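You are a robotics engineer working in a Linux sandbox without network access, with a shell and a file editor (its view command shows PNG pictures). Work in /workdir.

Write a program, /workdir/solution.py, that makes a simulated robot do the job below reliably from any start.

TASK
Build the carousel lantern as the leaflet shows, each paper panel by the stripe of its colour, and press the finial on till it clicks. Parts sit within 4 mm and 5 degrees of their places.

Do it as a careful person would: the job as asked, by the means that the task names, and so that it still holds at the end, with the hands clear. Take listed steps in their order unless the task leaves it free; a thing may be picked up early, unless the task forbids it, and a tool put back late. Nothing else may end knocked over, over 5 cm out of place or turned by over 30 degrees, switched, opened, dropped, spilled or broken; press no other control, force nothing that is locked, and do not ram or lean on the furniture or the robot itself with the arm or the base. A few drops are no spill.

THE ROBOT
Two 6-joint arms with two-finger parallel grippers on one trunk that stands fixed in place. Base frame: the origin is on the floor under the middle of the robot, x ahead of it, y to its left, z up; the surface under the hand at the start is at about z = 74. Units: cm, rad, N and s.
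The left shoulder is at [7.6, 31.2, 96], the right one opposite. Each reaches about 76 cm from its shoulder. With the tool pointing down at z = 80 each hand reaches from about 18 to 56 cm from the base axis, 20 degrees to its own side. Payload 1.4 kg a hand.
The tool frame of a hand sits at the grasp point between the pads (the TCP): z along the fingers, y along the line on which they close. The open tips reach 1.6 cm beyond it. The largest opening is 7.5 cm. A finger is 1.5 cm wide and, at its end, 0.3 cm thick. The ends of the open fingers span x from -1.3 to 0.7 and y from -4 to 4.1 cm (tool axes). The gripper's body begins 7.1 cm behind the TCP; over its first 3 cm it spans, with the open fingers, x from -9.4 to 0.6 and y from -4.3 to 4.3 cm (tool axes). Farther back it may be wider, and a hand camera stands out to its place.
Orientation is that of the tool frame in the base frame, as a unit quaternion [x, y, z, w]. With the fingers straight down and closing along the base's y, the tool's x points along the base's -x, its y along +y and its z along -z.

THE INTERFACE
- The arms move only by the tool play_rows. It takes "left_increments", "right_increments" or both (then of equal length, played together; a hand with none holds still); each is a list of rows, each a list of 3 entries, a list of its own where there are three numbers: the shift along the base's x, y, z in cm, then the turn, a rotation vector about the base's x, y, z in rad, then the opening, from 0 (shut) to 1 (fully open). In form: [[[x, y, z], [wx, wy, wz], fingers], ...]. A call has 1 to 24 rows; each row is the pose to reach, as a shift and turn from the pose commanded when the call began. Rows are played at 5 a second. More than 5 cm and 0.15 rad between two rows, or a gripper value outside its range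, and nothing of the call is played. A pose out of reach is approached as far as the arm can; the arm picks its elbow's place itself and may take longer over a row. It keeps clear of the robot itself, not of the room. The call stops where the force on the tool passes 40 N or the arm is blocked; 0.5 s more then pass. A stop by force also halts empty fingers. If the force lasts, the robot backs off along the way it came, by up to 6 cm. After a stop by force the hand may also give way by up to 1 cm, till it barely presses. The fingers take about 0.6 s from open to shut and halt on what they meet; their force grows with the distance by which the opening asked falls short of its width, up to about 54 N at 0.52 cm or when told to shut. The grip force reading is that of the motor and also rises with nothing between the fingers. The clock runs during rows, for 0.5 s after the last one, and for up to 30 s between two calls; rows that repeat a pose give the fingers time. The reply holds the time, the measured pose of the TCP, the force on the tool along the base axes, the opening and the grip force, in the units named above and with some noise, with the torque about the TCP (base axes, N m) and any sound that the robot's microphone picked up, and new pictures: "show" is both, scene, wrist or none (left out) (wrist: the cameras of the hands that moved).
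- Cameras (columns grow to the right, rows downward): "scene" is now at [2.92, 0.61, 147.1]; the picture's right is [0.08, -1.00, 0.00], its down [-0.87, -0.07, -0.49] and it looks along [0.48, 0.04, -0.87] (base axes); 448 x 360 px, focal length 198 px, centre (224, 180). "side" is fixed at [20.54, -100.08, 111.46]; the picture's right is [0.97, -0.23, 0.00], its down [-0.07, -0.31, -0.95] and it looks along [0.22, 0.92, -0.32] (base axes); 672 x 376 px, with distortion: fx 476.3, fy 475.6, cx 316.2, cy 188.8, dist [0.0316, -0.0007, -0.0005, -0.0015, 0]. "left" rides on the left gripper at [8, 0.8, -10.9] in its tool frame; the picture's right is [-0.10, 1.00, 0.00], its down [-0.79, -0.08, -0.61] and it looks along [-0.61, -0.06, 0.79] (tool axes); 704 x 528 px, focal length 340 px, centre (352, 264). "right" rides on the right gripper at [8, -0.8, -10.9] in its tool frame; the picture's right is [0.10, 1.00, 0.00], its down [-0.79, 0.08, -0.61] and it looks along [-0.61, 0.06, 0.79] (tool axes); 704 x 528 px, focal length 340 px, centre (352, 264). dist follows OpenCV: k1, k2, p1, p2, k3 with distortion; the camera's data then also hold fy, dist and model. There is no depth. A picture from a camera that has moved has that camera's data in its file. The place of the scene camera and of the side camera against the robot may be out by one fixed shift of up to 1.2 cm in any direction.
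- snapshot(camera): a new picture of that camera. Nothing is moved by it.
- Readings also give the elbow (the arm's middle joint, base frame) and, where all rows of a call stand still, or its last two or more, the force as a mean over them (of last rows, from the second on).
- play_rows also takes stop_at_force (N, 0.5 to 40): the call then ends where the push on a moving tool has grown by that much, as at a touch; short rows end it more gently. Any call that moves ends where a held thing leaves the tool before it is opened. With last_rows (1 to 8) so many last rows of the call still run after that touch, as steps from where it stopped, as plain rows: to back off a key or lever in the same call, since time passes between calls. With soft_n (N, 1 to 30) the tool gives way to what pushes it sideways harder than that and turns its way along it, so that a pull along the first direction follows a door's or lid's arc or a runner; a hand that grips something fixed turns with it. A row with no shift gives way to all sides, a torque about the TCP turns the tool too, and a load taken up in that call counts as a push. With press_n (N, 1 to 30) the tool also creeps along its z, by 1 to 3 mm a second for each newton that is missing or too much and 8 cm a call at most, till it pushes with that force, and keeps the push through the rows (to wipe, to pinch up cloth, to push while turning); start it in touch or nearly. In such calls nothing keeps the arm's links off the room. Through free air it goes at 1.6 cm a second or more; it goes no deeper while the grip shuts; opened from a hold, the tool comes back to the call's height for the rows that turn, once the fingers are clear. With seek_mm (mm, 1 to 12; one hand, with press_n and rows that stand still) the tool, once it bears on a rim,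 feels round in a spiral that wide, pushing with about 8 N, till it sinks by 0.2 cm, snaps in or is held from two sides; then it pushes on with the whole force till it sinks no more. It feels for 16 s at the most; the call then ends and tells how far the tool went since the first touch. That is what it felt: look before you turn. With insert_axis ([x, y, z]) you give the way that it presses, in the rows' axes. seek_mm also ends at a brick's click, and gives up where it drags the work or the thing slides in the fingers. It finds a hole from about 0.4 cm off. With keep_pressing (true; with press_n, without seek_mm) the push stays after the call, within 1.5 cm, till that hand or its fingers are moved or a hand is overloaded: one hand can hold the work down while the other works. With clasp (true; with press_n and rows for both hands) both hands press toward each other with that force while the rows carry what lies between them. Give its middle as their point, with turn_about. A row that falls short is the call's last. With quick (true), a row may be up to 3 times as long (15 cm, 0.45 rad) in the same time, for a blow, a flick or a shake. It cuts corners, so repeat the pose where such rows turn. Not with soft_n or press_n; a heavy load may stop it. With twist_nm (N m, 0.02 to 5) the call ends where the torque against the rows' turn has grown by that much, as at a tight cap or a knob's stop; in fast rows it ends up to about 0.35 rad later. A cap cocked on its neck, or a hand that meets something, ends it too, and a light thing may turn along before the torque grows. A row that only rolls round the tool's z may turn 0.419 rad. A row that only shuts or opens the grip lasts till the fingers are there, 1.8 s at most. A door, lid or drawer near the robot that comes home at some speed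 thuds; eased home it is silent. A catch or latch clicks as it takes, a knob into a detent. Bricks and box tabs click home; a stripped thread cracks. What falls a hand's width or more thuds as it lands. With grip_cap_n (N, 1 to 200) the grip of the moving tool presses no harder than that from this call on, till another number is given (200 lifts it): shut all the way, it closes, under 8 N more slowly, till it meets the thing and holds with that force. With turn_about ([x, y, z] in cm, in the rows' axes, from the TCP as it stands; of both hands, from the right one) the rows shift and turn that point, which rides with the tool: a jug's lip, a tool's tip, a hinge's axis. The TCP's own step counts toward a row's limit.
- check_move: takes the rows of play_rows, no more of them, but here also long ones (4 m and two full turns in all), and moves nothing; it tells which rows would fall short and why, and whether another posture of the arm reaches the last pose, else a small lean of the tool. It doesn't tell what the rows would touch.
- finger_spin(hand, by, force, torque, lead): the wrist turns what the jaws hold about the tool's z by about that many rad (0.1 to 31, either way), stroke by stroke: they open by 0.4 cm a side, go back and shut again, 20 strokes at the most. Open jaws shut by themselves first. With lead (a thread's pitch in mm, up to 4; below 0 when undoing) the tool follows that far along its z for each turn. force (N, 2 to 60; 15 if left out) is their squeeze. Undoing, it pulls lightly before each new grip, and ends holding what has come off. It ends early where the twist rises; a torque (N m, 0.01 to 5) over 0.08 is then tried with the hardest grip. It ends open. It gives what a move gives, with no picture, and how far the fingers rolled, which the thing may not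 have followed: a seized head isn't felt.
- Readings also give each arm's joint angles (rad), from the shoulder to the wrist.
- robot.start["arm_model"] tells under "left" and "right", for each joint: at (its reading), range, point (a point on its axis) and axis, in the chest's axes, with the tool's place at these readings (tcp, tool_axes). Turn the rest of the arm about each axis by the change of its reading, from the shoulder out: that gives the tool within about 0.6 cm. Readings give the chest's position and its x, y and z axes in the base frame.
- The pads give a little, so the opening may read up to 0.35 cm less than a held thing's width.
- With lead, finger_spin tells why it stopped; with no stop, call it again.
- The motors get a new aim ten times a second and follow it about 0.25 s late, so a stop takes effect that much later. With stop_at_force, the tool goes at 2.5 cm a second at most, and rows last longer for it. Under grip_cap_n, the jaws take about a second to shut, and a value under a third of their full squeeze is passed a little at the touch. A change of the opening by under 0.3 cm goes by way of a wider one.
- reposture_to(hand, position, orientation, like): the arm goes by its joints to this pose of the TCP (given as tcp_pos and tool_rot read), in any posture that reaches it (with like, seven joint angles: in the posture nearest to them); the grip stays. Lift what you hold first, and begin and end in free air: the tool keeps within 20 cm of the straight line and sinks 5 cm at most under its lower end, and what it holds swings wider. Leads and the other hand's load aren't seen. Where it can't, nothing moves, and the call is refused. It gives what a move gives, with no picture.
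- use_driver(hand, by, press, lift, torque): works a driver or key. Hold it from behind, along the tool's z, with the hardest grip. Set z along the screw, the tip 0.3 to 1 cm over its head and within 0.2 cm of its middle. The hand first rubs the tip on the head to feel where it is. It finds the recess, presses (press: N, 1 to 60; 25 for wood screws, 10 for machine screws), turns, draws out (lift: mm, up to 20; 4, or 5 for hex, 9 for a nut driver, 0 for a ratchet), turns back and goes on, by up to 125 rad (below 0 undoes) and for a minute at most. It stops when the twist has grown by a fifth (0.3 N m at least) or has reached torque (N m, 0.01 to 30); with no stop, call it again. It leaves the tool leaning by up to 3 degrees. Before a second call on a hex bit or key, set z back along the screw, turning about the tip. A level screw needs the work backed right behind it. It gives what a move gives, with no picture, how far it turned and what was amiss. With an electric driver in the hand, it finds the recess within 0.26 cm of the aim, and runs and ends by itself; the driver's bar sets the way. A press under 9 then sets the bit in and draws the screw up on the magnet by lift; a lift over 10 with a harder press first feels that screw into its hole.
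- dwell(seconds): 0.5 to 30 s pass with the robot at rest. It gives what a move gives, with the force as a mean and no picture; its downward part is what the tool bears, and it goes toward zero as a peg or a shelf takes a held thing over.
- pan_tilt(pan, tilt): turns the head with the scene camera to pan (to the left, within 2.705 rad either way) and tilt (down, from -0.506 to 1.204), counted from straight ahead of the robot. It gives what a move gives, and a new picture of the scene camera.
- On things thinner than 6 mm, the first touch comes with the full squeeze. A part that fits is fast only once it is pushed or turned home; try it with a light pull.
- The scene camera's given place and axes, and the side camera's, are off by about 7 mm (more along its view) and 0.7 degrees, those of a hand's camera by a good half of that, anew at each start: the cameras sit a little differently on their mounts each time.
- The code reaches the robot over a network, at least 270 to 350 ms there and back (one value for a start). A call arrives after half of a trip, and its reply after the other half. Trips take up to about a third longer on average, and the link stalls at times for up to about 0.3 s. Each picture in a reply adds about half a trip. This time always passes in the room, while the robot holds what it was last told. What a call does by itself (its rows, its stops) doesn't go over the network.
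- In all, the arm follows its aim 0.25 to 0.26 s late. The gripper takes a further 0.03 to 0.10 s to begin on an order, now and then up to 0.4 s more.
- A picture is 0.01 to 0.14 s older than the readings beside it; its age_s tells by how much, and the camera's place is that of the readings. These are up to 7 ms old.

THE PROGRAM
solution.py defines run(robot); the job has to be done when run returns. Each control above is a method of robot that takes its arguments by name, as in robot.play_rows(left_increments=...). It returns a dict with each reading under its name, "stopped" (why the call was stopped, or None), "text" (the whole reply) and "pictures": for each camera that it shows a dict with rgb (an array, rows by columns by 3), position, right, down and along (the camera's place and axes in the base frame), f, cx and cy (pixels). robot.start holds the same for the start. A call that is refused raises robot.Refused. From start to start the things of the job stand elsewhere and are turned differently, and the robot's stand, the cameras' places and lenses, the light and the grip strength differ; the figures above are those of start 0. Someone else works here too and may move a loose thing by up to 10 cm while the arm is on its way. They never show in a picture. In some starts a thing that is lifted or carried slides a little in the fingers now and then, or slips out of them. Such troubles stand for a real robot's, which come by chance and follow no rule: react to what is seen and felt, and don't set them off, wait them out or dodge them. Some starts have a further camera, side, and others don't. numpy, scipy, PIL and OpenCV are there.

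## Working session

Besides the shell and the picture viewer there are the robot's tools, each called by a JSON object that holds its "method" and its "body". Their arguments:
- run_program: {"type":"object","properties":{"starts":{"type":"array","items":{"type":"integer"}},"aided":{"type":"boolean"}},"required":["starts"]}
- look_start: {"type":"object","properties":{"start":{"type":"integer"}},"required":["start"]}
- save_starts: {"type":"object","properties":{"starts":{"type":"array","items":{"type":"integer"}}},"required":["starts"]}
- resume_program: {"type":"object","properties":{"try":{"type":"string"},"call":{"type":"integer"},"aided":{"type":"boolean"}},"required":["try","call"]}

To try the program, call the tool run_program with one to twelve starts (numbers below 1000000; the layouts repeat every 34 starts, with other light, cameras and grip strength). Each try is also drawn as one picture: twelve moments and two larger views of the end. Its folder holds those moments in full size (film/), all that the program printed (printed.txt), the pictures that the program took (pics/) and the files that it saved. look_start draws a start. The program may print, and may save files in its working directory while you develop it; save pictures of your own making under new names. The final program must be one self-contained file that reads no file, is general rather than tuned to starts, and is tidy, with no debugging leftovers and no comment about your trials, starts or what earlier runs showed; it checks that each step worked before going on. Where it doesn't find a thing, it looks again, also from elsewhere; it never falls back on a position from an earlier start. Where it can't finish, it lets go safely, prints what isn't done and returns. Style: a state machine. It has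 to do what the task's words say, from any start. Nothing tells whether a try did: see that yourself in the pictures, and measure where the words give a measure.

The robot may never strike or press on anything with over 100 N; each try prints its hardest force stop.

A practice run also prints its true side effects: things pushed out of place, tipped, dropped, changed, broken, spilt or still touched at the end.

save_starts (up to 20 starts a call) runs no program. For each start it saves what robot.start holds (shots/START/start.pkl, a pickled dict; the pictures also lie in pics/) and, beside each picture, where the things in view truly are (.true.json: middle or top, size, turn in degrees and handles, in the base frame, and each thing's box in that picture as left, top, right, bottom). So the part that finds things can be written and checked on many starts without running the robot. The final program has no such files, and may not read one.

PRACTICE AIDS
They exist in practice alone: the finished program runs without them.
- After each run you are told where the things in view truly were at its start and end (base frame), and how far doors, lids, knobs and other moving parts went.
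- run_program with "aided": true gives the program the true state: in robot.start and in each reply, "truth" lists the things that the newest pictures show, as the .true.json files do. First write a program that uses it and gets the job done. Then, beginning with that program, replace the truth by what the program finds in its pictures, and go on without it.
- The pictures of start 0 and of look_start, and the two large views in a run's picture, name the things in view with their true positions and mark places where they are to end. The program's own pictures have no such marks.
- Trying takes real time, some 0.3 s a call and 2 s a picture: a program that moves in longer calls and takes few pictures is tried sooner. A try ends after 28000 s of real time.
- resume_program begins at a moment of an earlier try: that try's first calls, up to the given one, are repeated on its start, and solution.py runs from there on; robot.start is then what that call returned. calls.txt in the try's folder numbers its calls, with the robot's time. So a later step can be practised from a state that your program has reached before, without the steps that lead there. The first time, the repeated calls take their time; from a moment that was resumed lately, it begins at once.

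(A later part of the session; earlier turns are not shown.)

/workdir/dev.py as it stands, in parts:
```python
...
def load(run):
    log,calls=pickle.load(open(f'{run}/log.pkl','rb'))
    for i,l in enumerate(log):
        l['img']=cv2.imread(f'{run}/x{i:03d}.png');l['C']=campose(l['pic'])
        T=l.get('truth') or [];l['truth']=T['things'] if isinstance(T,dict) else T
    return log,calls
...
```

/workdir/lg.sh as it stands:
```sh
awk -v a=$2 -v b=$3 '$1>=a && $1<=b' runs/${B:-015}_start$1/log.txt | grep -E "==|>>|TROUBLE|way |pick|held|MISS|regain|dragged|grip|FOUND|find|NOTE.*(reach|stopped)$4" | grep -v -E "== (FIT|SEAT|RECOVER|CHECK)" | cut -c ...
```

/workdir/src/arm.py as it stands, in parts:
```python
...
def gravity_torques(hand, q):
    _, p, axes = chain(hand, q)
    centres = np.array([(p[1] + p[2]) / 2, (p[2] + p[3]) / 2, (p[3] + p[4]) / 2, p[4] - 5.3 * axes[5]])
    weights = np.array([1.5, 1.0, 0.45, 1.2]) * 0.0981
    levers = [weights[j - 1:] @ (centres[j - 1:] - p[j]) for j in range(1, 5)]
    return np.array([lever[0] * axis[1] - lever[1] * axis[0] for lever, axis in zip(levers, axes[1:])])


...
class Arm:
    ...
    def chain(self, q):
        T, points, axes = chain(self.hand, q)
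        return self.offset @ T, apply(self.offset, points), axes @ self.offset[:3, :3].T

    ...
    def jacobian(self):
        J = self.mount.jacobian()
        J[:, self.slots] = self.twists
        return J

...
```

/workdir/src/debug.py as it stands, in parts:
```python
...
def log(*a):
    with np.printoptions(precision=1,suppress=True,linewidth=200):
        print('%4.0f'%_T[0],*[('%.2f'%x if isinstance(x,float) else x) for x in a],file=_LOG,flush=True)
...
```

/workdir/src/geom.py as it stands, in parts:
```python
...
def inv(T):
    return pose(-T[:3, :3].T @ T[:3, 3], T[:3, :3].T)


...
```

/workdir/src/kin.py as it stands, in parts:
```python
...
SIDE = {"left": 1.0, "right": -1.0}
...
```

```bash
cd /workdir; export OMP_NUM_THREADS=1 OPENBLAS_NUM_THREADS=1; cat > t78.py <<'E'
exec(open('/workdir/off.py').read())
from scipy.optimize import least_squares
data=pickle.load(open('/tmp/trail.pkl','rb'))
K=np.array([80,80,80,10,10,10.])
R=[]
for ri,((run,hand),rows) in enumerate(data.items()):
    for call,read,aim,lean,big,trail,held in rows:
        if read[2]<0.8: continue
        T,p,ax=chain(hand,read);Rm=T[:3,:3];g=np.array([0,0,-0.0981])
        tq=lambda pt,upto:np.array([ax[j]@np.cross(pt-p[j],g) if j<=upto else 0 for j in range(6)])
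        mom=[np.array([ax[j]@np.cross(10*Rm[:,k]*(SIDE[hand] if k==1 else 1),g) for j in range(6)]) for k in range(3)]
        basis=np.array([tq((p[1]+p[2])/2,1),tq((p[2]+p[3])/2,2),tq((p[3]+p[4])/2,3),tq(p[4],5),*mom])
        Ji=np.linalg.inv(jacobian(hand,aim))
        R.append((ri,aim-read,lean,big>0.05,basis,Ji,read,hand))
ri=np.array([r[0] for r in R]);Y=np.array([r[1] for r in R]);L=np.array([r[2] for r in R]);M=np.array([r[3] for r in R]);Bs=np.array([r[4] for r in R]);JI=np.array([r[5] for r in R]);Q=np.array([r[6] for r in R])
n=ri.max()+1
def model(x):
    m=x[:7];F0=x[7:13];mu=x[13];gc=x[14:20];D=x[20:26]
    tau=np.einsum('k,nkj->nj',m,Bs)
    return L*(F0*1e-3+mu*np.abs(tau)/K)+gc*tau/K+D*1e-3,tau
x0=np.concatenate([[1.5,1,.45,1.2,0,0,.6],[4,4,3,8,9,9],[.14],np.zeros(12)])
own=np.zeros_like(Y)
for it in range(4):
    f=lambda x:np.concatenate([((Y-own-model(x)[0])[M])/0.003,(x[:7]-x0[:7])/0.5,[(x[13]-.14)/.001],x[14:20]/.3])
    s=least_squares(f,x0 if it==0 else s.x,loss='soft_l1');x=s.x
    r=Y-model(x)[0]
    print(it,'m',x[:7],'F0',x[7:13],'mu',x[13],'gc',x[14:20],'D',x[20:26])
    print('  mad',[round(1e3*np.median(abs((r-own)[M[:,j],j])),2) for j in range(6)],'p90',[round(1e3*np.percentile(abs((r-own)[M[:,j],j]),90),2) for j in range(6)])
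    sc=[];dl=[]
    for k in range(n):
        i=np.where(ri==k)[0]
        fr=L*(x[7:13]*1e-3+x[13]*np.abs(model(x)[1])/K)
        A=np.concatenate([JI[i],fr[i][:,:,None]*np.eye(6)],2)[M[i]];b=r[i][M[i]];w=np.ones(len(b))
        for _ in range(4):
            y=np.linalg.lstsq(A*w[:,None],b*w,rcond=None)[0];w=1/np.sqrt(1+((b-A@y)/.003)**2)
        own[i]=np.concatenate([JI[i],fr[i][:,:,None]*np.eye(6)],2)@y;sc.append(y[6:]);dl.append(y[:6])
    print('  scale sd',np.std(sc,0),'offset mean',np.mean(dl,0)*[10,10,10,1e3,1e3,1e3],'sd',np.std(dl,0)*[10,10,10,1e3,1e3,1e3])
res=(Y-own-model(x)[0])
print(np.corrcoef(res[M.all(1)].T).round(2))
pickle.dump((res,Q,L,M,ri),open('/tmp/res.pkl','wb'))
E
python t78.py; grep -n "def post_shape" -A22 src/shapes.py; grep -n "def panel_shape" -A16 src/shapes.py; grep -n -E "^[A-Z_, ]+ = " src/shapes.py
```

```text
0 m [ 1.36   1.823  0.893  0.044  0.046 -0.006  0.556] F0 [4.014 6.476 6.193 7.669 9.964 9.681] mu 0.14002247324023112 gc [ 0.    -0.029 -0.047  0.011 -0.079  0.091] D [-0.031  0.235 -0.834 -0.967 -0.181 -0.276]
  mad [np.float64(2.6), np.float64(2.98), np.float64(4.31), np.float64(4.0), np.float64(2.26), np.float64(2.76)] p90 [np.float64(6.77), np.float64(7.94), np.float64(12.2), np.float64(11.15), np.float64(5.85), np.float64(7.25)]
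  scale sd [0.264 0.039 0.059 0.1   0.093 0.128] offset mean [ 0.065 -0.011 -0.027 -0.221 -0.015 -0.001] sd [0.564 0.459 0.425 1.084 1.394 1.349]
1 m [ 1.38   1.813  0.852  0.055  0.046 -0.     0.566] F0 [3.885 6.61  6.259 7.742 9.843 9.722] mu 0.14002266912376818 gc [-0.    -0.029 -0.056  0.002 -0.081  0.076] D [-0.164  0.106 -0.264 -0.387  0.048 -0.122]
  mad [np.float64(2.17), np.float64(2.46), np.float64(3.5), np.float64(3.27), np.float64(1.86), np.float64(2.26)] p90 [np.float64(6.56), np.float64(6.99), np.float64(11.19), np.float64(9.58), np.float64(4.97), np.float64(6.22)]
  scale sd [0.273 0.039 0.059 0.099 0.094 0.128] offset mean [ 0.108 -0.013 -0.049 -0.349 -0.093 -0.103] sd [0.566 0.458 0.428 1.098 1.402 1.355]
2 m [ 1.384  1.803  0.843  0.067  0.045 -0.     0.566] F0 [3.766 6.566 6.223 7.828 9.813 9.746] mu 0.14002138816710832 gc [-0.    -0.029 -0.058  0.001 -0.081  0.081] D [-0.224  0.014 -0.139 -0.177  0.214 -0.005]
  mad [np.float64(2.17), np.float64(2.47), np.float64(3.51), np.float64(3.24), np.float64(1.86), np.float64(2.26)] p90 [np.float64(6.57), np.float64(6.96), np.float64(11.18), np.float64(9.56), np.float64(4.95), np.float64(6.18)]
  scale sd [0.282 0.039 0.059 0.098 0.094 0.128] offset mean [ 0.133 -0.022 -0.069 -0.437 -0.138 -0.186] sd [0.566 0.458 0.428 1.106 1.409 1.355]
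3 m [ 1.39   1.791  0.829  0.084  0.045 -0.     0.565] F0 [3.651 6.511 6.196 7.905 9.794 9.772] mu 0.1400212169153837 gc [-0.    -0.029 -0.06   0.001 -0.081  0.086] D [-0.248 -0.042 -0.033 -0.035  0.328  0.072]
  mad [np.float64(2.17), np.float64(2.44), np.float64(3.49), np.float64(3.21), np.float64(1.86), np.float64(2.28)] p90 [np.float64(6.57), np.float64(6.95), np.float64(11.22), np.float64(9.56), np.float64(4.96), np.float64(6.16)]
  scale sd [0.291 0.039 0.059 0.097 0.094 0.128] offset mean [ 0.147 -0.03  -0.087 -0.498 -0.17  -0.248] sd [0.566 0.458 0.429 1.111 1.413 1.354]
[[ 1.    0.   -0.   -0.01  0.02 -0.4 ]
 [ 0.    1.   -0.56  0.16  0.14  0.07]
 [-0.   -0.56  1.   -0.36  0.01 -0.07]
 [-0.01  0.16 -0.36  1.   -0.18 -0.13]
 [ 0.02  0.14  0.01 -0.18  1.    0.31]
 [-0.4   0.07 -0.07 -0.13  0.31  1.  ]]
212:def post_shape():
213-    """Grooved on its +x and -y faces; the origin is on the shoulder above the tenon."""
214-    s = Shape()
215-    s.block((-0.9, -0.9, 0), (0.9, 0.9, POST_HEIGHT), "bamboo")
216-    for side in (-1, 1):
217-        s.line((0.9, 0.25 * side, 0), (0.9, 0.25 * side, POST_HEIGHT), (0, side, 0), "bamboo")
218-        s.line((0.25 * side, -0.9, 0), (0.25 * side, -0.9, POST_HEIGHT), (side, 0, 0), "bamboo")
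219-    s.block((-0.6, -0.6, -TENON), (0.6, 0.6, 0), "bamboo")
220-    s.turned([(0.35, POST_HEIGHT), (0.35, POST_HEIGHT + 0.85), (0.13, POST_HEIGHT + 1.3)], "bamboo")
221-    s.patch([0], [0], np.linspace(1, 12, 8), "bamboo")
222-    return s.done()
223-
224-
225-def panel_shape(colour):
226-    """It faces along x; the origin is in the middle of its lower edge."""
227-    s = Shape()
228-    s.block((-0.17, -PANEL_HALF, 0), (0.17, PANEL_HALF, PANEL_HEIGHT), "bamboo")
229-    for x in (-0.17, 0.17):
230-        s.outline([(x, -5.76, 0.82), (x, 5.76, 0.82), (x, 5.76, 12.0), (x, -5.76, 12.0)], colour)
231-    s.patch([0], [-5.1, -3.9, 3.9, 5.1], [1.4, 2.6, 10.2, 11.4], colour)
232-    return s.done()
233-
234-
225:def panel_shape(colour):
226-    """It faces along x; the origin is in the middle of its lower edge."""
227-    s = Shape()
228-    s.block((-0.17, -PANEL_HALF, 0), (0.17, PANEL_HALF, PANEL_HEIGHT), "bamboo")
229-    for x in (-0.17, 0.17):
230-        s.outline([(x, -5.76, 0.82), (x, 5.76, 0.82), (x, 5.76, 12.0), (x, -5.76, 12.0)], colour)
231-    s.patch([0], [-5.1, -3.9, 3.9, 5.1], [1.4, 2.6, 10.2, 11.4], colour)
232-    return s.done()
233-
234-
235-def spindle_shape():
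236-    s = Shape()
237-    s.turned([(0, -TENON), (0.18, -TENON), (0.4, 0.3 - TENON), (0.4, 0), (0.8, 0), (0.8, 2.95), (0.3, 3.55), (0.3, 8.87),
238-              (0.17, SPINDLE_HEIGHT), (0, SPINDLE_HEIGHT)], "bamboo")
239-    s.patch([0], [0], np.linspace(0.5, 8.5, 8), "bamboo")
240-    return s.done()
241-
6:TONES = {
21:TONE_NAMES = list(TONES)
22:TONE_TABLE = np.array(list(TONES.values()), np.float32)
23:EDGE_STEP, FINE_STEP = 0.22, 0.14
139:STRIPES = ("green", "blue", "red", "yellow")      # round the base, from its +x side to the left
140:RACK_ORDER = ("green", "red", "blue", "yellow")
141:RACK_SLOTS = (-8.7, -2.9, 2.9, 8.7)
142:BASE_TOP = 76.8
143:BOARD_TOP = 74.8
144:BASE_HALF, BOARD_HALF, TABLE_HALF = (9.6, 9.6), (12.5, 16.5), (40.0, 60.0)
145:SOCKET = 7.0
146:WELL = 3.6
147:WELL_DEPTH = 0.6
148:POST_HEIGHT = 13.0
149:TENON = 2.0
150:SPINDLE_HEIGHT = 9.1
151:PANEL_HALF, PANEL_HEIGHT = 6.55, 12.8
152:FRAME_THICKNESS = 0.8
153:BAR_Y, PANEL_Y = -4.0, 8.5
154:SPINDLE_AT, PEG_AT, PEG_HEIGHT = (8.7, -11.5), (4.5, 10.5), 5.8
```

```bash
cd /workdir; export OMP_NUM_THREADS=1 OPENBLAS_NUM_THREADS=1; cat > t79.py <<'E'
exec(open('/workdir/off.py').read())
rows=[r for r in pickle.load(open('/tmp/nud.pkl','rb')) if r[0].startswith('017') and r[3][2]>0.8]
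G=np.array([0.62, 0.75, 0.7, 0.47, 0.5, 0.47])
for j in range(6):
    D=[]
    for run,t,s,q,w,m,p in rows:
        if abs(w[j])>2 and abs(w[j])<20:
            tau=np.zeros(6);tau[1:5]=gravity_torques('left',q)
            way=np.sign(w[j]);D.append((p[j]+abs(w[j])/G[j],way*m[j],abs(tau[j]),way*tau[j],way,abs(w[j]),p[j]))
    D=np.array(D);D=D[D[:,1]>1]
    def rob(A,b):
        w=np.ones(len(b))
        for it in range(8):
            x=np.linalg.lstsq(A*w[:,None],b*w,rcond=None)[0];r=b-A@x;w=1/np.sqrt(1+(r/3)**2)
        return x,np.median(abs(r)),np.percentile(abs(r),90)
    thr=D[:,0]-D[:,1]/G[j];one=np.ones(len(D))
    print(j+1,len(D),'now mad %.2f'%np.median(abs(D[:,1]-D[:,5])/G[j]),'tau',np.percentile(D[:,2],[5,50,95]))
    for nm,c in (('const',[one]),('way',[one,D[:,4]]),('tau',[one,D[:,4],D[:,2]]),('tau,wt',[one,D[:,4],D[:,2],D[:,3]])):
        print('   ',nm,*rob(np.column_stack(c),thr))
# unpulsed joints: coupling
W=np.array([r[4] for r in rows]);Mv=np.array([r[5] for r in rows])
for j in range(6):
    i=np.abs(W[:,j])<0.05;A=np.column_stack([np.sign(W[i]),np.ones(i.sum())]);x=np.linalg.lstsq(A,Mv[i,j],rcond=None)[0]
    print('idle',j+1,i.sum(),x,'rms',Mv[i,j].std(),(Mv[i,j]-A@x).std())
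E
python t79.py
```

```text
1 48 now mad 3.47 tau [0. 0. 0.]
    const [12.282] 3.4337812608302176 6.808745560184045
    way [12.246  0.117] 3.470389010845045 6.910828793105954
    tau [12.246  0.117  0.   ] 3.470389010845045 6.910828793105954
    tau,wt [12.246  0.117  0.     0.   ] 3.470389010845045 6.910828793105954
2 539 now mad 4.53 tau [ 4.334 10.936 14.283]
    const [40.853] 6.846782537722682 18.926550795610645
    way [39.769 -3.242] 6.506398626016335 18.191081036051035
    tau [ 9.754 -3.194  2.731] 3.291366528701488 8.611861852768941
    tau,wt [ 9.784 -2.245  2.735 -0.095] 3.3926504278117875 8.68617593240199
3 47 now mad 7.14 tau [5.109 6.17  6.642]
    const [23.453] 6.681295156699022 17.07299055758669
    way [23.621  0.   ] 6.849396020900386 16.904889693385325
    tau [70.111 -2.566 -7.673] 6.318930275324824 15.838377855472647
    tau,wt [ 62.494 -27.136  -6.242   4.258] 7.115563291097644 15.404121175066575
4 476 now mad 4.89 tau [0.101 0.892 1.418]
    const [17.939] 5.340207572271968 14.384042553191486
    way [17.88  -0.549] 5.316925454195526 14.376505858776516
    tau [13.138 -0.909  5.43 ] 5.224972383105705 13.234005304944638
    tau,wt [13.073  0.16   5.655 -1.321] 5.2748710215770895 13.295062987756253
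5 578 now mad 3.60 tau [0.038 0.238 0.522]
    const [20.97] 4.499999999999998 11.041992813795325
    way [20.752 -1.256] 4.2057081821723425 11.133209238344355
    tau [15.882 -1.58  22.473] 3.819275404010197 8.638517416040223
    tau,wt [ 15.596  -1.663  19.474 -10.   ] 3.1829720470814387 7.939604302819451
6 563 now mad 2.77 tau [0. 0. 0.]
    const [13.025] 3.01906216689453 7.779096874604806
    way [13.023  0.018] 2.999011311916343 7.795575955184326
    tau [13.023  0.018  0.   ] 2.999011311916343 7.795575955184326
    tau,wt [13.023  0.018  0.     0.   ] 2.999011311916343 7.795575955184326
idle 1 1074 [ 0.    -0.01  -0.161 -0.032 -0.329  0.028 -0.083] rms 1.2858876175756506 1.2577961829679827
idle 2 438 [ 0.078  0.    -0.114 -0.481 -0.152  0.141  0.024] rms 1.876369901211294 1.8267871446397264
idle 3 1074 [-1.079 -0.759  0.     0.353  0.17  -0.086 -0.167] rms 4.002792940890053 3.9432355562843475
idle 4 525 [-4.336  0.768 -2.162  0.    -0.046  0.019  0.208] rms 3.455955005166072 3.2579213256681463
idle 5 441 [-5.095 -0.149 -5.042  0.051 -0.     0.175 -0.202] rms 3.9503510632427865 3.363823993412051
idle 6 376 [ 0.136 -0.139 -0.352  0.094 -0.099  0.     0.137] rms 1.317556519979647 1.307891321856903
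```

```bash
cd /workdir; grep -h TROUBLE runs/017_start{34,35,41,44,48,49,52,53,56}/log.txt /dev/null -H | sed 's/runs.017_start//;s/.log.txt//' | cut -c1-140; echo; grep -h "  path " runs/01[67]_start*/log.txt | awk '{print $NF}' | sort -n | head -40 | tr '\n' ' '; echo; grep -n "def locate" -B2 -A40 src/vision.py
```

```text
34: 296 TROUBLE Trouble('the tea light 2 is not found')
34: 694 TROUBLE Trouble('the right arm was stopped on its way')
41:1118 TROUBLE Trouble('the green panel does not sit right')
41:1483 TROUBLE Trouble('the yellow panel cannot be moved on')
41:1581 TROUBLE Trouble('the yellow panel does not sit right')
41:1588 TROUBLE Trouble('the yellow panel is not seen where it was')
44:1115 TROUBLE Trouble('the yellow panel sticks on its way down')
44:1225 TROUBLE Trouble('the yellow panel does not go into its place')
48: 214 TROUBLE Trouble('the tea light 2 is not found')
48: 480 TROUBLE Trouble('the fingers have missed the tea light 2')
48: 491 TROUBLE Changed('the tea light 2 has moved')
49: 757 TROUBLE Changed('the green panel has moved')
49: 934 TROUBLE Trouble('the green panel sticks on its way down')
49:1380 TROUBLE Changed('the yellow panel has moved')
52: 760 TROUBLE Changed('the base has moved')
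52:1072 TROUBLE Trouble('the right arm finds no way')
56: 705 TROUBLE Changed('the base has moved')
56: 754 TROUBLE Changed('the post 3 has moved')
56: 856 TROUBLE Trouble('the fingers do not get round the post 3')
56: 896 TROUBLE Changed('the tray has moved')
56:1356 TROUBLE Changed('the yellow panel has slid in the fingers')
56:1554 TROUBLE Trouble('the yellow panel does not go into its place')
56:1668 TROUBLE Changed('the top frame has moved')

-9.00 -2.07 -0.92 -0.42 -0.33 -0.19 -0.15 -0.14 -0.14 -0.11 -0.10 -0.09 -0.08 -0.07 -0.05 -0.05 -0.05 -0.04 -0.04 -0.03 -0.03 -0.01 -0.00 0.02 0.02 0.02 0.03 0.03 0.03 0.04 0.04 0.04 0.05 0.05 0.05 0.06 0.08 0.08 0.10 0.10 
182-        return seen, outline
183-
184:    def locate(self, body):
185-        """Measures a body where it is thought to be, give or take its leeway, and updates the world with it.
186-
187-        Gives True if it is there, False if it is not, and None where too little of it is in sight.
188-        """
189-        near, far = body.leeway()
190-        sighting = Sighting(self, body, near)
191-        if sighting.seen is None:
192-            return None
193-        if sighting.is_telling and (sighting.found < GOOD_FIT or sighting.has_moved):
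194-            wider = Sighting(self, body, near + far)
195-            better = 1.1 if wider.far < 4.5 else 2.0
196-            if wider.is_telling and wider.found > FINE_FIT and wider.matched > better * sighting.matched:
197-                sighting = wider
198-        self.last = (sighting.found, sighting.surprise, sighting.matched / max(sighting.found, 0.01), sighting.share, sighting.far)  #D
199-        if not sighting.is_telling and (sighting.has_moved or sighting.found < GOOD_FIT):
200-            return None
201-        if sighting.found < (GOOD_FIT if sighting.has_moved else FAIR_FIT):
202-            return False
203-        sighting.take_in(sighting.has_moved)
204-        return True
205-
206-
207-def spots_of(body):
208-    """The coloured spots of a body and its riders."""
209-    return np.vstack([np.hstack([apply(T, member.shape.spots[:, :3]), member.shape.spots[:, 3:]])
210-                      for member, T in body.family()])
211-
212-
213-class Sighting:
214-    """What a picture tells of a body that may have moved by so much (a covariance) since it was last seen."""
215-
216-    def __init__(self, picture, body, leeway):
217-        self.picture, self.body, self.leeway = picture, body, leeway
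218-        self.seen, self.found, self.far, self.is_telling = None, 0.0, 0.0, False
219-        prior = inv(picture.camera.pose()) @ body.pose()
220-        doubt = body.world.doubt(picture.camera, body)
221-        fit = picture.fit(body, prior, doubt + leeway)
222-        if fit is not None:
223-            self.seen, outline = fit
224-            self.outline = outline
```

```bash
cd /workdir; cat > t80.py <<'E'
import glob,re
for run in sorted(glob.glob('runs/01[4567]_start*')):
    L=open(run+'/log.txt').read().split('\n');cam=None;state=None
    for i,l in enumerate(L):
        w=l.split()
        if len(w)>3 and w[1]=='PIC': cam=w[3];pic=w[2]
        if len(w)>2 and w[1]=='==': state=w[2]
        if len(w)>3 and w[1]=='regain':
            name=' '.join(w[2:-4]);f=float(w[-4])
            if f<0.55: continue
            c=cam;nxt=''
            for m in L[i+1:i+60]:
                v=m.split()
                if len(v)>3 and v[1]=='PIC': c=v[3]
                if c!=cam and (' see '+name in m or 'MISS '+name in m): nxt=c+' '+' '.join(v[1:]);break
            print(run[5:],w[0],state,pic,cam,name,*w[-4:],'|',re.sub(r'len \d+ sh [\d.]+ far [\d.]+','',nxt).replace(name,''))
E
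python t80.py
```

```text
015_start11 281 BRING 59 right tea light 2 0.88 123.86 0.34 19 | left see  0.89 chi 11  mm[2.9 3.1 -1.5] deg[-0.6 -1.3 1.0]
015_start15 843 FIT 206 left green panel 0.55 253.20 0.48 52 | right see  0.94 chi 2  mm[1.5 0.8 0.6] deg[-0.0 -0.2 0.2]
015_start16 712 FIT 179 left green panel 0.70 339.07 0.68 1 | right see  0.88 chi 3  mm[-0.4 0.1 -0.1] deg[0.0 -0.0 0.0]
015_start16 1125 SEAT 311 left finial 0.55 37.90 0.39 21 | right MISS  0.28 chi 63 
015_start20 630 TAKE 138 right green panel 0.70 260.49 0.30 45 | left see  0.99 chi 2  mm[-1.3 1.8 1.1] deg[0.5 0.2 0.0]
015_start21 1468 BRING 420 right finial 0.66 118.43 0.58 39 | left see  0.83 chi 2  mm[-0.2 -0.2 -0.4] deg[-0.0 -0.4 0.1]
015_start21 1474 FIT 422 right finial 0.64 101.97 0.57 24 | left see  0.87 chi 0  mm[-0.1 -0.3 0.1] deg[-0.0 -0.0 0.0]
015_start21 1497 FIT 424 right finial 0.75 107.48 0.63 45 | left see  0.43 chi 2  mm[-0.1 0.7 1.5] deg[0.2 -0.0 -0.2]
015_start24 1328 TAKE 275 right red panel 0.68 335.59 0.38 11 | left see  0.53 chi 7  mm[-0.1 6.0 0.6] deg[1.6 0.2 0.0]
015_start24 1371 FIT 284 right red panel 0.66 298.33 0.60 4 | left see  0.80 chi 46  mm[0.8 -5.0 -2.4] deg[-2.1 -0.7 -0.6]
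015_start24 1383 FIT 286 right red panel 0.60 280.39 0.37 1 | left see  0.80 chi 12  mm[-0.0 -2.0 -1.3] deg[-0.5 0.0 -0.3]
015_start24 1394 FIT 288 right red panel 0.55 268.32 0.55 0 | left see  0.75 chi 11  mm[-0.5 -1.6 -0.0] deg[-0.6 -0.1 -0.5]
015_start24 1437 FIT 298 right red panel 0.68 317.62 0.57 21 | left see  0.97 chi 2  mm[0.1 -0.4 -0.6] deg[0.0 0.0 -0.1]
015_start24 1511 BRING 317 right blue panel 0.78 171.26 0.73 58 | left see  0.97 chi 75  mm[-0.2 -54.0 7.1] deg[-6.3 0.1 -0.8]
015_start9 884 BRING 217 left red panel 0.66 323.10 0.64 30 | right see  0.68 chi 5  mm[-1.1 -0.1 -0.4] deg[0.0 0.1 0.1]
016_start27 1286 FIT 328 right finial 0.58 109.82 0.28 40 | left see  0.88 chi 0  mm[-0.2 -0.2 -0.7] deg[0.4 0.3 0.1]
016_start27 1294 FIT 330 right finial 0.61 114.98 0.27 70 | left see  0.88 chi 1  mm[0.0 0.4 -0.2] deg[0.6 0.3 0.0]
016_start27 1308 FIT 332 right finial 0.58 108.41 0.21 40 | left see  0.76 chi 0  mm[-0.0 -0.1 0.0] deg[-0.2 -0.1 -0.1]
016_start27 1316 FIT 334 right finial 0.58 112.95 0.27 10 | left see  0.93 chi 0  mm[-0.8 0.5 0.5] deg[0.3 0.4 0.0]
016_start27 1324 FIT 336 right finial 0.58 102.69 0.30 4 | left see  0.96 chi 0  mm[0.5 0.7 -0.2] deg[0.1 -0.1 0.1]
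016_start27 1330 SEAT 338 right finial 0.57 105.61 0.33 40 | left see  0.87 chi 0  mm[0.3 -0.4 -1.0] deg[0.2 0.1 -0.1]
016_start28 349 FIT 78 right spindle 0.63 261.90 0.51 29 | left see  0.91 chi 0  mm[0.1 0.3 -0.0] deg[-0.0 0.0 0.0]
016_start28 357 FIT 80 right spindle 0.59 203.26 0.55 35 | left see  0.95 chi 4  mm[-0.2 -0.0 -0.3] deg[-0.5 0.7 -0.1]
016_start29 741 FIT 141 right spindle 0.59 230.50 0.55 35 | left see  0.94 chi 1  mm[-0.6 -1.7 1.6] deg[-0.3 -0.0 -0.2]
016_start29 1199 FIT 251 left post 3 0.74 320.55 0.57 73 | right see  0.98 chi 11  mm[-0.2 1.3 -1.6] deg[0.6 -0.1 -0.7]
016_start29 1600 FIT 367 right blue panel 0.77 192.58 0.61 58 | left see  0.87 chi 59  mm[1.7 -25.7 -0.9] deg[-7.7 -0.2 -1.1]
016_start45 544 PASS_ON 129 right post 1 0.84 292.90 0.75 35 | left see  0.80 chi 4  mm[-0.3 0.3 -0.4] deg[0.6 -0.1 -0.0]
016_start54 858 FIT 222 right green panel 0.79 140.31 0.49 57 | left see  1.00 chi 30  mm[-3.1 -19.7 -1.0] deg[-3.5 0.6 -0.9]
016_start8 1013 FIT 233 left green panel 0.80 142.51 0.58 16 | right see  0.69 chi 23  mm[2.1 34.0 -3.0] deg[12.1 -0.0 2.4]
016_start8 1287 BRING 303 left blue panel 0.57 249.12 0.54 6 | right see  0.90 chi 3  mm[1.5 -4.7 -2.1] deg[-2.2 -0.3 1.0]
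016_start8 1298 BRING 305 left blue panel 0.57 276.50 0.53 19 | right see  0.91 chi 3  mm[0.2 0.9 -0.6] deg[0.2 0.0 0.2]
016_start8 1305 FIT 307 left blue panel 0.62 278.53 0.52 16 | right see  0.93 chi 26  mm[-0.7 -1.7 -0.5] deg[-0.2 0.2 0.5]
016_start8 1676 FIT 411 left yellow panel 0.64 427.56 0.62 46 | right see  0.85 chi 13  mm[-0.4 0.1 0.8] deg[0.4 -0.2 -0.3]
017_start34 766 PASS_ON 122 right post 1 0.84 232.24 0.66 8 | left see  0.86 chi 28  mm[-0.6 -1.6 -0.4] deg[-0.9 0.2 -0.1]
017_start40 457 PASS_ON 95 right post 1 0.83 167.26 0.38 4 | left see  0.99 chi 29  mm[3.3 0.6 -2.4] deg[0.9 -4.2 0.0]
017_start40 815 FIT 189 left green panel 0.67 290.34 0.69 33 | right see  0.89 chi 3  mm[-1.0 -0.1 0.5] deg[0.0 0.1 0.0]
017_start40 968 GIVE_UP 230 left red panel 0.70 248.83 0.45 57 | 
017_start41 767 BRING 159 right post 1 0.85 307.24 0.45 30 | left see  0.62 chi 15  mm[0.7 1.1 0.5] deg[-0.3 0.1 -0.2]
017_start48 1073 FIT 226 left green panel 0.75 212.61 0.55 58 | right see  0.94 chi 225  mm[-1.3 -34.7 3.6] deg[-9.2 1.0 1.9]
017_start48 1091 FIT 234 left green panel 0.67 289.29 0.50 33 | right see  0.83 chi 1  mm[0.6 0.6 -0.8] deg[-0.0 -0.0 -0.1]
017_start49 757 PASS_ON 185 left green panel 0.64 116.62 0.54 71 | right see  0.92 chi 3  mm[0.4 1.3 2.8] deg[0.0 -0.2 0.4]
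017_start49 1380 PASS_ON 347 left yellow panel 0.77 147.50 0.55 68 | right see  0.86 chi 8  mm[-2.1 1.5 0.7] deg[0.2 1.1 1.2]
017_start52 266 FIT 62 left spindle 0.59 202.58 0.44 34 | right see  0.93 chi 2  mm[0.4 -0.0 -0.2] deg[0.0 0.5 0.0]
017_start52 272 SEAT 64 left spindle 0.63 200.63 0.37 44 | right see  0.93 chi 2  mm[0.4 -0.0 -0.2] deg[0.0 0.5 0.0]
017_start52 1382 FIT 362 right finial 0.57 96.19 0.52 18 | left see  0.89 chi 1  mm[-1.5 -1.6 2.5] deg[0.2 -0.5 0.1]
017_start56 1310 PASS_ON 303 left yellow panel 0.61 330.48 0.54 40 | right see  0.90 chi 88  mm[0.3 11.5 3.4] deg[-1.4 0.3 1.0]
017_start58 1434 PASS_ON 326 left blue panel 0.72 213.69 0.36 56 | right see  0.83 chi 88  mm[-1.9 -4.4 -15.6] deg[9.6 0.7 2.3]
017_start58 1511 BRING 336 right blue panel 0.74 217.81 0.48 28 | left see  0.96 chi 17  mm[3.0 -2.9 0.3] deg[0.1 -0.4 -1.8]
017_start58 1527 FIT 340 right blue panel 0.78 167.78 0.70 58 | left see  0.98 chi 79  mm[0.7 -37.5 -2.2] deg[-11.9 -0.2 -0.9]
017_start58 1565 FIT 352 right blue panel 0.78 197.35 0.64 58 | left see  0.97 chi 22  mm[-0.3 -38.0 -3.2] deg[-11.7 0.1 0.1]
017_start58 1580 FIT 356 right blue panel 0.75 177.30 0.30 52 | left see  0.99 chi 8  mm[0.8 -37.3 -3.5] deg[-12.4 -0.0 -1.8]
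017_start58 1596 FIT 358 right blue panel 0.69 211.05 0.46 52 | left see  0.98 chi 2  mm[-0.6 0.5 3.3] deg[0.2 -0.1 -0.1]
017_start58 1694 BRING 390 right blue panel 0.77 228.54 0.69 49 | left see  0.98 chi 25  mm[0.6 -39.6 -7.7] deg[-14.6 -0.4 -0.6]
017_start58 2044 FIT 489 left yellow panel 0.56 617.61 0.26 39 | right see  0.82 chi 220  mm[-2.7 6.2 -0.4] deg[2.7 -0.9 2.5]
```

```bash
cd /workdir; export B=017; f(){ echo "--- $1"; ./lg.sh $1 $2 $3 | grep -v -E "== (BRING|RELEASE|CHOOSE)" | cut -c1-150; }; f 34 660 720; f 41 1040 1200; f 41 1440 1700; f 44 1020 1300; f 49 860 1010
```

```text
--- 34
 664 >> FIT plain carousel mm[-0.5 -0.4 -10.8] deg[-1.2 1.6 -0.1] [0.1 0.4]
 668 >> SEAT carousel mm[1.3 0.7 1.3] deg[0.1 -0.4 -0.2] 0.15 0.13 [4.8 3.1 3. ]
 674 >> CHECK carousel True mm[-0.1 0.0 1.3] deg[0.1 -0.4 0.0]
 674 pick post 1 16.20 right
 674 == TAKE post 1 cpu 176.84
 693 NOTE call 309 play_rows ["right hand out of reach, approached as far as the arm can: row 4 (row 4: the arm would meet the robot's body; short by 
 694 TROUBLE Trouble('the right arm was stopped on its way')
 697 pick post 1 19.52 left
 697 == TAKE post 1 cpu 178.79
--- 41
1076 >> FIT plain green panel mm[1.1 -2.1 -7.3] deg[-0.3 0.6 -0.1] [ 0.2 12.3]
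1080 >> SEAT green panel mm[-0.7 0.3 89.3] deg[0.2 0.6 -0.1] 0.08 8.95 [ 9.5 -3.   1.8]
1084 >> SEAT green panel mm[-0.7 1.4 59.2] deg[0.1 -0.1 0.3] 0.17 5.94 [ 7.5 -1.5 -0.4]
1087 >> SEAT green panel mm[0.2 2.1 28.1] deg[0.2 -0.2 0.2] 0.22 2.84 [-0.2  0.2  2.9]
1092 >> SEAT green panel mm[0.1 1.5 0.6] deg[0.2 -0.2 0.1] 0.15 0.08 [0.1 1.2 2.9]
1118 >> CHECK green panel True mm[-2.1 3.9 -1.6] deg[0.6 0.8 -0.4]
1118 TROUBLE Trouble('the green panel does not sit right')
1118 pick green panel 13.92 right
1118 == TAKE green panel cpu 242.73
1140 grip green panel 0.28 51.60
1148 held mm[1.2 -0.1 1.1] deg[0.0 -0.2 -0.0]
1148 way 8.61 8.61 1 slack 0.00
1175 >> FIT plain green panel mm[3.1 0.9 -0.5] deg[0.3 0.3 -0.0] [ 0.3 13. ]
--- 41
1442 >> SEAT blue panel mm[1.1 1.2 26.2] deg[-0.0 0.0 -0.1] 0.17 2.63 [ 0.1 -0.2  3.2]
1446 >> SEAT blue panel mm[1.9 -0.1 0.7] deg[-0.2 -0.1 0.1] 0.21 0.09 [-0.8  0.2  2.3]
1453 >> CHECK blue panel True mm[2.0 -0.9 -0.7] deg[0.0 0.0 0.2]
1453 pick yellow panel 17.49 right
1453 == TAKE yellow panel cpu 294.19
1483 grip yellow panel 0.29 52.30
1483 TROUBLE Trouble('the yellow panel cannot be moved on')
1483 way 17.29 29.29 1 slack 1.00
1537 >> FIT plain yellow panel mm[0.1 -1.5 -13.2] deg[-2.7 -1.1 0.2] [ 0.2 12. ]
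1541 >> SEAT yellow panel mm[1.9 -3.7 80.1] deg[-1.0 -0.3 -0.3] 0.43 8.13 [-1.   0.1  3.2]
1545 >> SEAT yellow panel mm[-0.3 -3.0 44.5] deg[-0.4 -0.1 0.3] 0.31 4.49 [ 0.  -0.3  3.9]
1552 >> SEAT yellow panel mm[-0.3 2.5 17.8] deg[0.5 0.1 0.4] 0.26 1.84 [-0.8  0.4  7.7]
1581 >> CHECK yellow panel True mm[4.7 -3.5 5.9] deg[0.1 1.9 -0.1]
1581 TROUBLE Trouble('the yellow panel does not sit right')
1581 pick yellow panel 0.38 right
1581 == TAKE yellow panel cpu 305.52
1588     MISS yellow panel 0.46 chi 67 len 425 sh 0.49 far 3.2 
1588 TROUBLE Trouble('the yellow panel is not seen where it was')
1588 == FIND yellow panel cpu 305.94
1588 find yellow panel [ 45.  -24.8  83.8]
1594 pick yellow panel 0.93 right
1594 == TAKE yellow panel cpu 308.28
1608 grip yellow panel 0.29 52.30
1616 held mm[1.2 0.1 1.0] deg[-0.0 -1.9 -0.0]
1616 way 0.00 0.00 1 slack 0.00
1648 >> FIT plain yellow panel mm[0.4 5.5 -8.5] deg[-1.4 -0.7 -0.1] [ 0.6 12.3]
1662 >> FIT rock yellow panel mm[0.1 -0.7 -11.3] deg[-2.0 -0.3 -0.1] [ 0.1 12.1]
1666 >> SEAT yellow panel mm[-0.7 -5.8 86.3] deg[-1.2 0.4 -0.2] 0.58 8.77 [6.4 1.5 1.8]
1670 >> SEAT yellow panel mm[0.4 0.9 53.9] deg[0.3 -0.2 -0.2] 0.10 5.42 [ 0.7 -1.6  2.3]
1674 >> SEAT yellow panel mm[0.3 0.3 22.8] deg[-0.0 -0.2 -0.1] 0.05 2.28 [-1.5  1.2  3.6]
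1678 >> SEAT yellow panel mm[0.6 0.1 -0.0] deg[0.1 -0.1 -0.3] 0.10 0.00 [-0.4  0.4  5. ]
1683 >> CHECK yellow panel True mm[-0.2 -0.6 0.0] deg[0.1 -0.1 0.4]
1683 pick top frame 0.10 right
1683 == TAKE top frame cpu 316.34
1700 grip top frame 1.70 51.70
--- 44
1028 grip rack's bar 3.14 54.00
1035 dragged rack mm[11.6 4.4 -0.0] deg[0.0 -0.0 0.0] [ 5.8 -1.9 -0.6]
1038 dragged rack mm[-1.6 1.3 -0.0] deg[0.0 -0.0 0.7] [ 5.4 -0.4 -0.3]
1044 == FIND yellow panel cpu 189.19
1044 find rack [36.8 21.6 74.7]
1050 pick yellow panel 8.92 right
1050 == TAKE yellow panel cpu 191.33
1067 grip yellow panel 0.32 54.60
1070 held mm[1.6 0.1 0.3] deg[-0.1 -1.2 0.3]
1070 way 7.63 9.63 1 slack 0.05
1111 >> FIT plain yellow panel mm[0.2 -2.8 -12.9] deg[-3.3 -1.2 0.3] [ 0.3 12.1]
1115 >> SEAT yellow panel mm[3.4 4.9 84.3] deg[1.3 -0.1 1.4] 0.71 8.58 [ 0.2 -0.9  3.8]
1115 TROUBLE Trouble('the yellow panel sticks on its way down')
1127 way 6.76 12.76 1 slack 0.05
1146 >> FIT plain yellow panel mm[-1.5 7.4 -0.4] deg[0.1 -0.8 -0.6] [ 0.8 13. ]
1164 >> FIT rock yellow panel mm[-1.3 13.6 0.3] deg[2.5 -0.9 0.1] [ 1.4 13.3]
1180 >> FIT plain yellow panel mm[-1.1 5.8 -3.7] deg[-2.2 -1.6 -0.8] [ 0.6 12.9]
1198 >> FIT stir yellow panel mm[-2.7 10.5 0.5] deg[0.5 -0.5 -1.0] [ 1.1 13.1]
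1212 >> FIT plain yellow panel mm[0.3 9.1 0.5] deg[0.9 -0.6 -0.4] [ 0.9 13.2]
1225 >> FIT rock yellow panel mm[-1.5 8.0 -1.4] deg[-0.6 -0.7 -0.8] [ 0.8 12.9]
1225 TROUBLE Trouble('the yellow panel does not go into its place')
1237 way 7.30 17.30 1 slack 0.05
1256 >> FIT plain yellow panel mm[0.9 0.2 -10.8] deg[-2.0 -1.4 0.1] [ 0.1 12.1]
1260 >> SEAT yellow panel mm[0.7 -2.6 84.6] deg[-0.6 -0.2 -0.1] 0.27 8.53 [-0.5 -0.1  2.5]
1264 >> SEAT yellow panel mm[2.5 -2.3 49.2] deg[-0.8 -0.6 0.2] 0.36 5.02 [0.7 0.4 3. ]
1267 >> SEAT yellow panel mm[3.9 1.2 18.3] deg[0.3 -0.3 -0.7] 0.48 1.86 [ 0.2 -2.   4.3]
1271 >> SEAT yellow panel mm[2.8 1.8 -0.3] deg[0.5 -0.2 -0.5] 0.38 0.03 [-0.9 -2.8  7.1]
1286 >> CHECK yellow panel True mm[-1.2 0.4 -0.6] deg[-0.0 -0.1 -0.0]
1286 pick top frame 0.10 right
1286 == TAKE top frame cpu 229.03
--- 49
 893 >> FIT rock green panel mm[-4.0 4.5 -15.7] deg[4.1 2.8 0.7] [ 0.6 11.9]
 930 >> FIT plain green panel mm[2.4 1.5 -9.6] deg[0.1 2.5 -0.5] [ 0.3 12.1]
 934 >> SEAT green panel mm[3.2 4.0 80.4] deg[0.9 0.4 1.5] 0.63 8.15 [ 8.9 -2.3  0.3]
 934 TROUBLE Trouble('the green panel sticks on its way down')
 945 way 6.23 18.23 1 slack 0.50
 996 >> FIT plain green panel mm[7.0 -1.2 0.8] deg[0.0 -0.5 0.5] [ 0.8 13.1]
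```

```bash
cd /workdir; for r in runs/01[67]_start*; do awk -v r=$r '$2=="=="{s=$3" "$4" "$5} $2=="path" && $NF<0.3 {print r,$0,"|",s}' $r/log.txt; done | sed 's/runs.//' | sort -k9 -n | head -50
```

```text
017_start40  949   path left 3 gap 1.14 from -9.00 | GIVE_UP red panel
017_start56  938   path left 2 gap 1.52 from -2.07 | TAKE post 4
017_start41 1569   path right 3 gap 3.93 from -0.92 | CHECK yellow panel
017_start58 1309   path right 4 gap 0.67 from -0.42 | BRING red panel
016_start25  806   path right 3 gap 0.67 from -0.33 | BRING green panel
017_start56  691   path right 2 gap 1.80 from -0.19 | BRING post 2
017_start59  996   path left 3 gap 2.42 from -0.15 | PASS_ON yellow panel
016_start27  618   path right 4 gap 1.80 from -0.14 | BRING post 3
017_start41 1483   path right 3 gap 0.19 from -0.14 | BRING yellow panel
017_start58 1453   path left 4 gap 4.43 from -0.11 | PASS_ON blue panel
016_start32  742   path right 4 gap 0.67 from -0.10 | BRING green panel
017_start58 1407   path right 2 gap 3.98 from -0.09 | PASS_ON blue panel
017_start44  572   path right 3 gap 1.80 from -0.08 | BRING post 2
017_start34  479   path left 3 gap 1.83 from -0.07 | BRING tea light
016_start29 1298   path right 4 gap 1.81 from -0.05 | TAKE green panel
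016_start45  854   path right 4 gap 0.67 from -0.05 | BRING green panel
017_start59  751   path right 4 gap 0.67 from -0.05 | BRING green panel
016_start32  540   path right 2 gap 1.80 from -0.04 | BRING post 2
017_start59  624   path right 4 gap 1.80 from -0.04 | BRING post 3
016_start8  614   path right 4 gap 2.29 from -0.03 | BRING post 2
017_start53  604   path right 4 gap 1.80 from -0.03 | BRING post 3
017_start41 1148   path right 2 gap 0.67 from -0.01 | BRING green panel
017_start41 1616   path right 2 gap 0.67 from -0.00 | BRING yellow panel
016_start33  798   path right 3 gap 0.74 from 0.02 | PASS_ON green panel
017_start53  878   path right 2 gap 4.14 from 0.02 | PASS_ON blue panel
017_start56 1282   path right 2 gap 3.84 from 0.02 | PASS_ON yellow panel
016_start29 1702   path right 3 gap 0.67 from 0.03 | BRING yellow panel
017_start34 1311   path right 3 gap 2.00 from 0.03 | PASS_ON yellow panel
017_start56  493   path right 3 gap 2.56 from 0.03 | BRING carousel cpu
016_start45  666   path right 3 gap 1.80 from 0.04 | BRING post 2
017_start44  764   path right 4 gap 0.67 from 0.04 | BRING green panel
017_start59  562   path right 4 gap 1.80 from 0.04 | BRING post 2
016_start25  543   path right 5 gap 2.18 from 0.05 | BRING post 2
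016_start27  482   path right 3 gap 1.80 from 0.05 | BRING post 1
016_start28  325   path right 3 gap 1.75 from 0.05 | BRING spindle cpu
017_start35  170   path right 3 gap 1.88 from 0.06 | BRING tea light
017_start41 1024   path right 3 gap 0.67 from 0.08 | BRING green panel
017_start58 1203   path right 5 gap 0.67 from 0.08 | BRING green panel
016_start8  919   path right 2 gap 4.66 from 0.10 | PASS_ON green panel
017_start56 1021   path right 4 gap 0.67 from 0.10 | BRING green panel
017_start49  730   path right 3 gap 4.66 from 0.11 | PASS_ON green panel
017_start44  634   path right 4 gap 1.80 from 0.12 | BRING post 3
016_start28  711   path left 2 gap 1.80 from 0.13 | BRING post 4
016_start45  725   path right 4 gap 1.80 from 0.13 | BRING post 3
016_start32  599   path right 4 gap 1.80 from 0.18 | BRING post 3
017_start40  440   path right 2 gap 4.18 from 0.18 | PASS_ON post 1
016_start54  534   path right 2 gap 1.80 from 0.21 | BRING post 2
016_start33  427   path right 3 gap 2.75 from 0.22 | BRING carousel cpu
017_start34  928   path right 4 gap 1.80 from 0.22 | BRING post 3
017_start35  509   path right 3 gap 1.64 from 0.22 | BRING post 2
```

```bash
cd /workdir; ls; ls old; wc -l src/*.py
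```

```text
__pycache__
an10.py
an11.py
an5.pkl
an5.py
an6.py
an7.py
an8.py
an9.py
arm1.pkl
ba.py
cams9.pkl
cams9b.pkl
chk.py
dev.py
dry.py
e1.py
e2.py
e3.py
ed.py
fitarm.py
fitarm2.py
fitarm3.py
fitbase.py
gridv.py
kin0.py
lg.sh
log.txt
mk.sh
mos.py
off.py
off2.py
off8.py
offold.py
old
ortho.py
pics
plot.py
reach1.py
res.py
runs
s19.sh
sh.py
shots
solution.py
src
st.py
start0
t1.py
t10.py
t10o.py
t11.py
t12.py
t13.py
t14.py
t15.py
t16.py
t17.py
t18.py
t19.py
t2.py
t20.py
t21.py
t22.py
t23.py
t24.py
t25.py
t26.py
t27.py
t28.py
t29.py
t3.py
t30.py
t31.py
t32.py
t33.py
t34.py
t35.py
t36.py
t37.py
t38.py
t39.py
t4.py
t40.py
t41.py
t42.py
t43.py
t44.py
t45.py
t46.py
t47.py
t48.py
t49.py
t5.py
t50.py
t51.py
t52.py
t53.py
t54.py
t55.py
t56.py
t57.py
t58.py
t59.py
t6.py
t60.py
t61.py
t62.py
t63.py
t64.py
t65.py
t7.py
t70.py
t71.py
t72.py
t73.py
t74.py
t75.py
t76.py
t77.py
t78.py
t79.py
t8.py
t80.py
t9.py
tri0.py
tt.py
v
viz.py
zz.py
skills_prev.py
src1
src2
src3
src4
src5
src6_before
src7
src8
   394 src/arm.py
   226 src/choice.py
    39 src/debug.py
    17 src/ex1.py
    29 src/ex10.py
    31 src/ex2.py
    22 src/ex3.py
    15 src/ex4.py
    18 src/ex5.py
    67 src/ex6.py
    76 src/ex7.py
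    38 src/ex8.py
   103 src/ex9.py
    49 src/explore_lib.py
   136 src/geom.py
    10 src/head.py
   302 src/job.py
    92 src/kin.py
   532 src/parts.py
   221 src/plan.py
   336 src/shapes.py
   547 src/skills.py
    19 src/truth.py
   352 src/vision.py
   149 src/world.py
  3820 total
```

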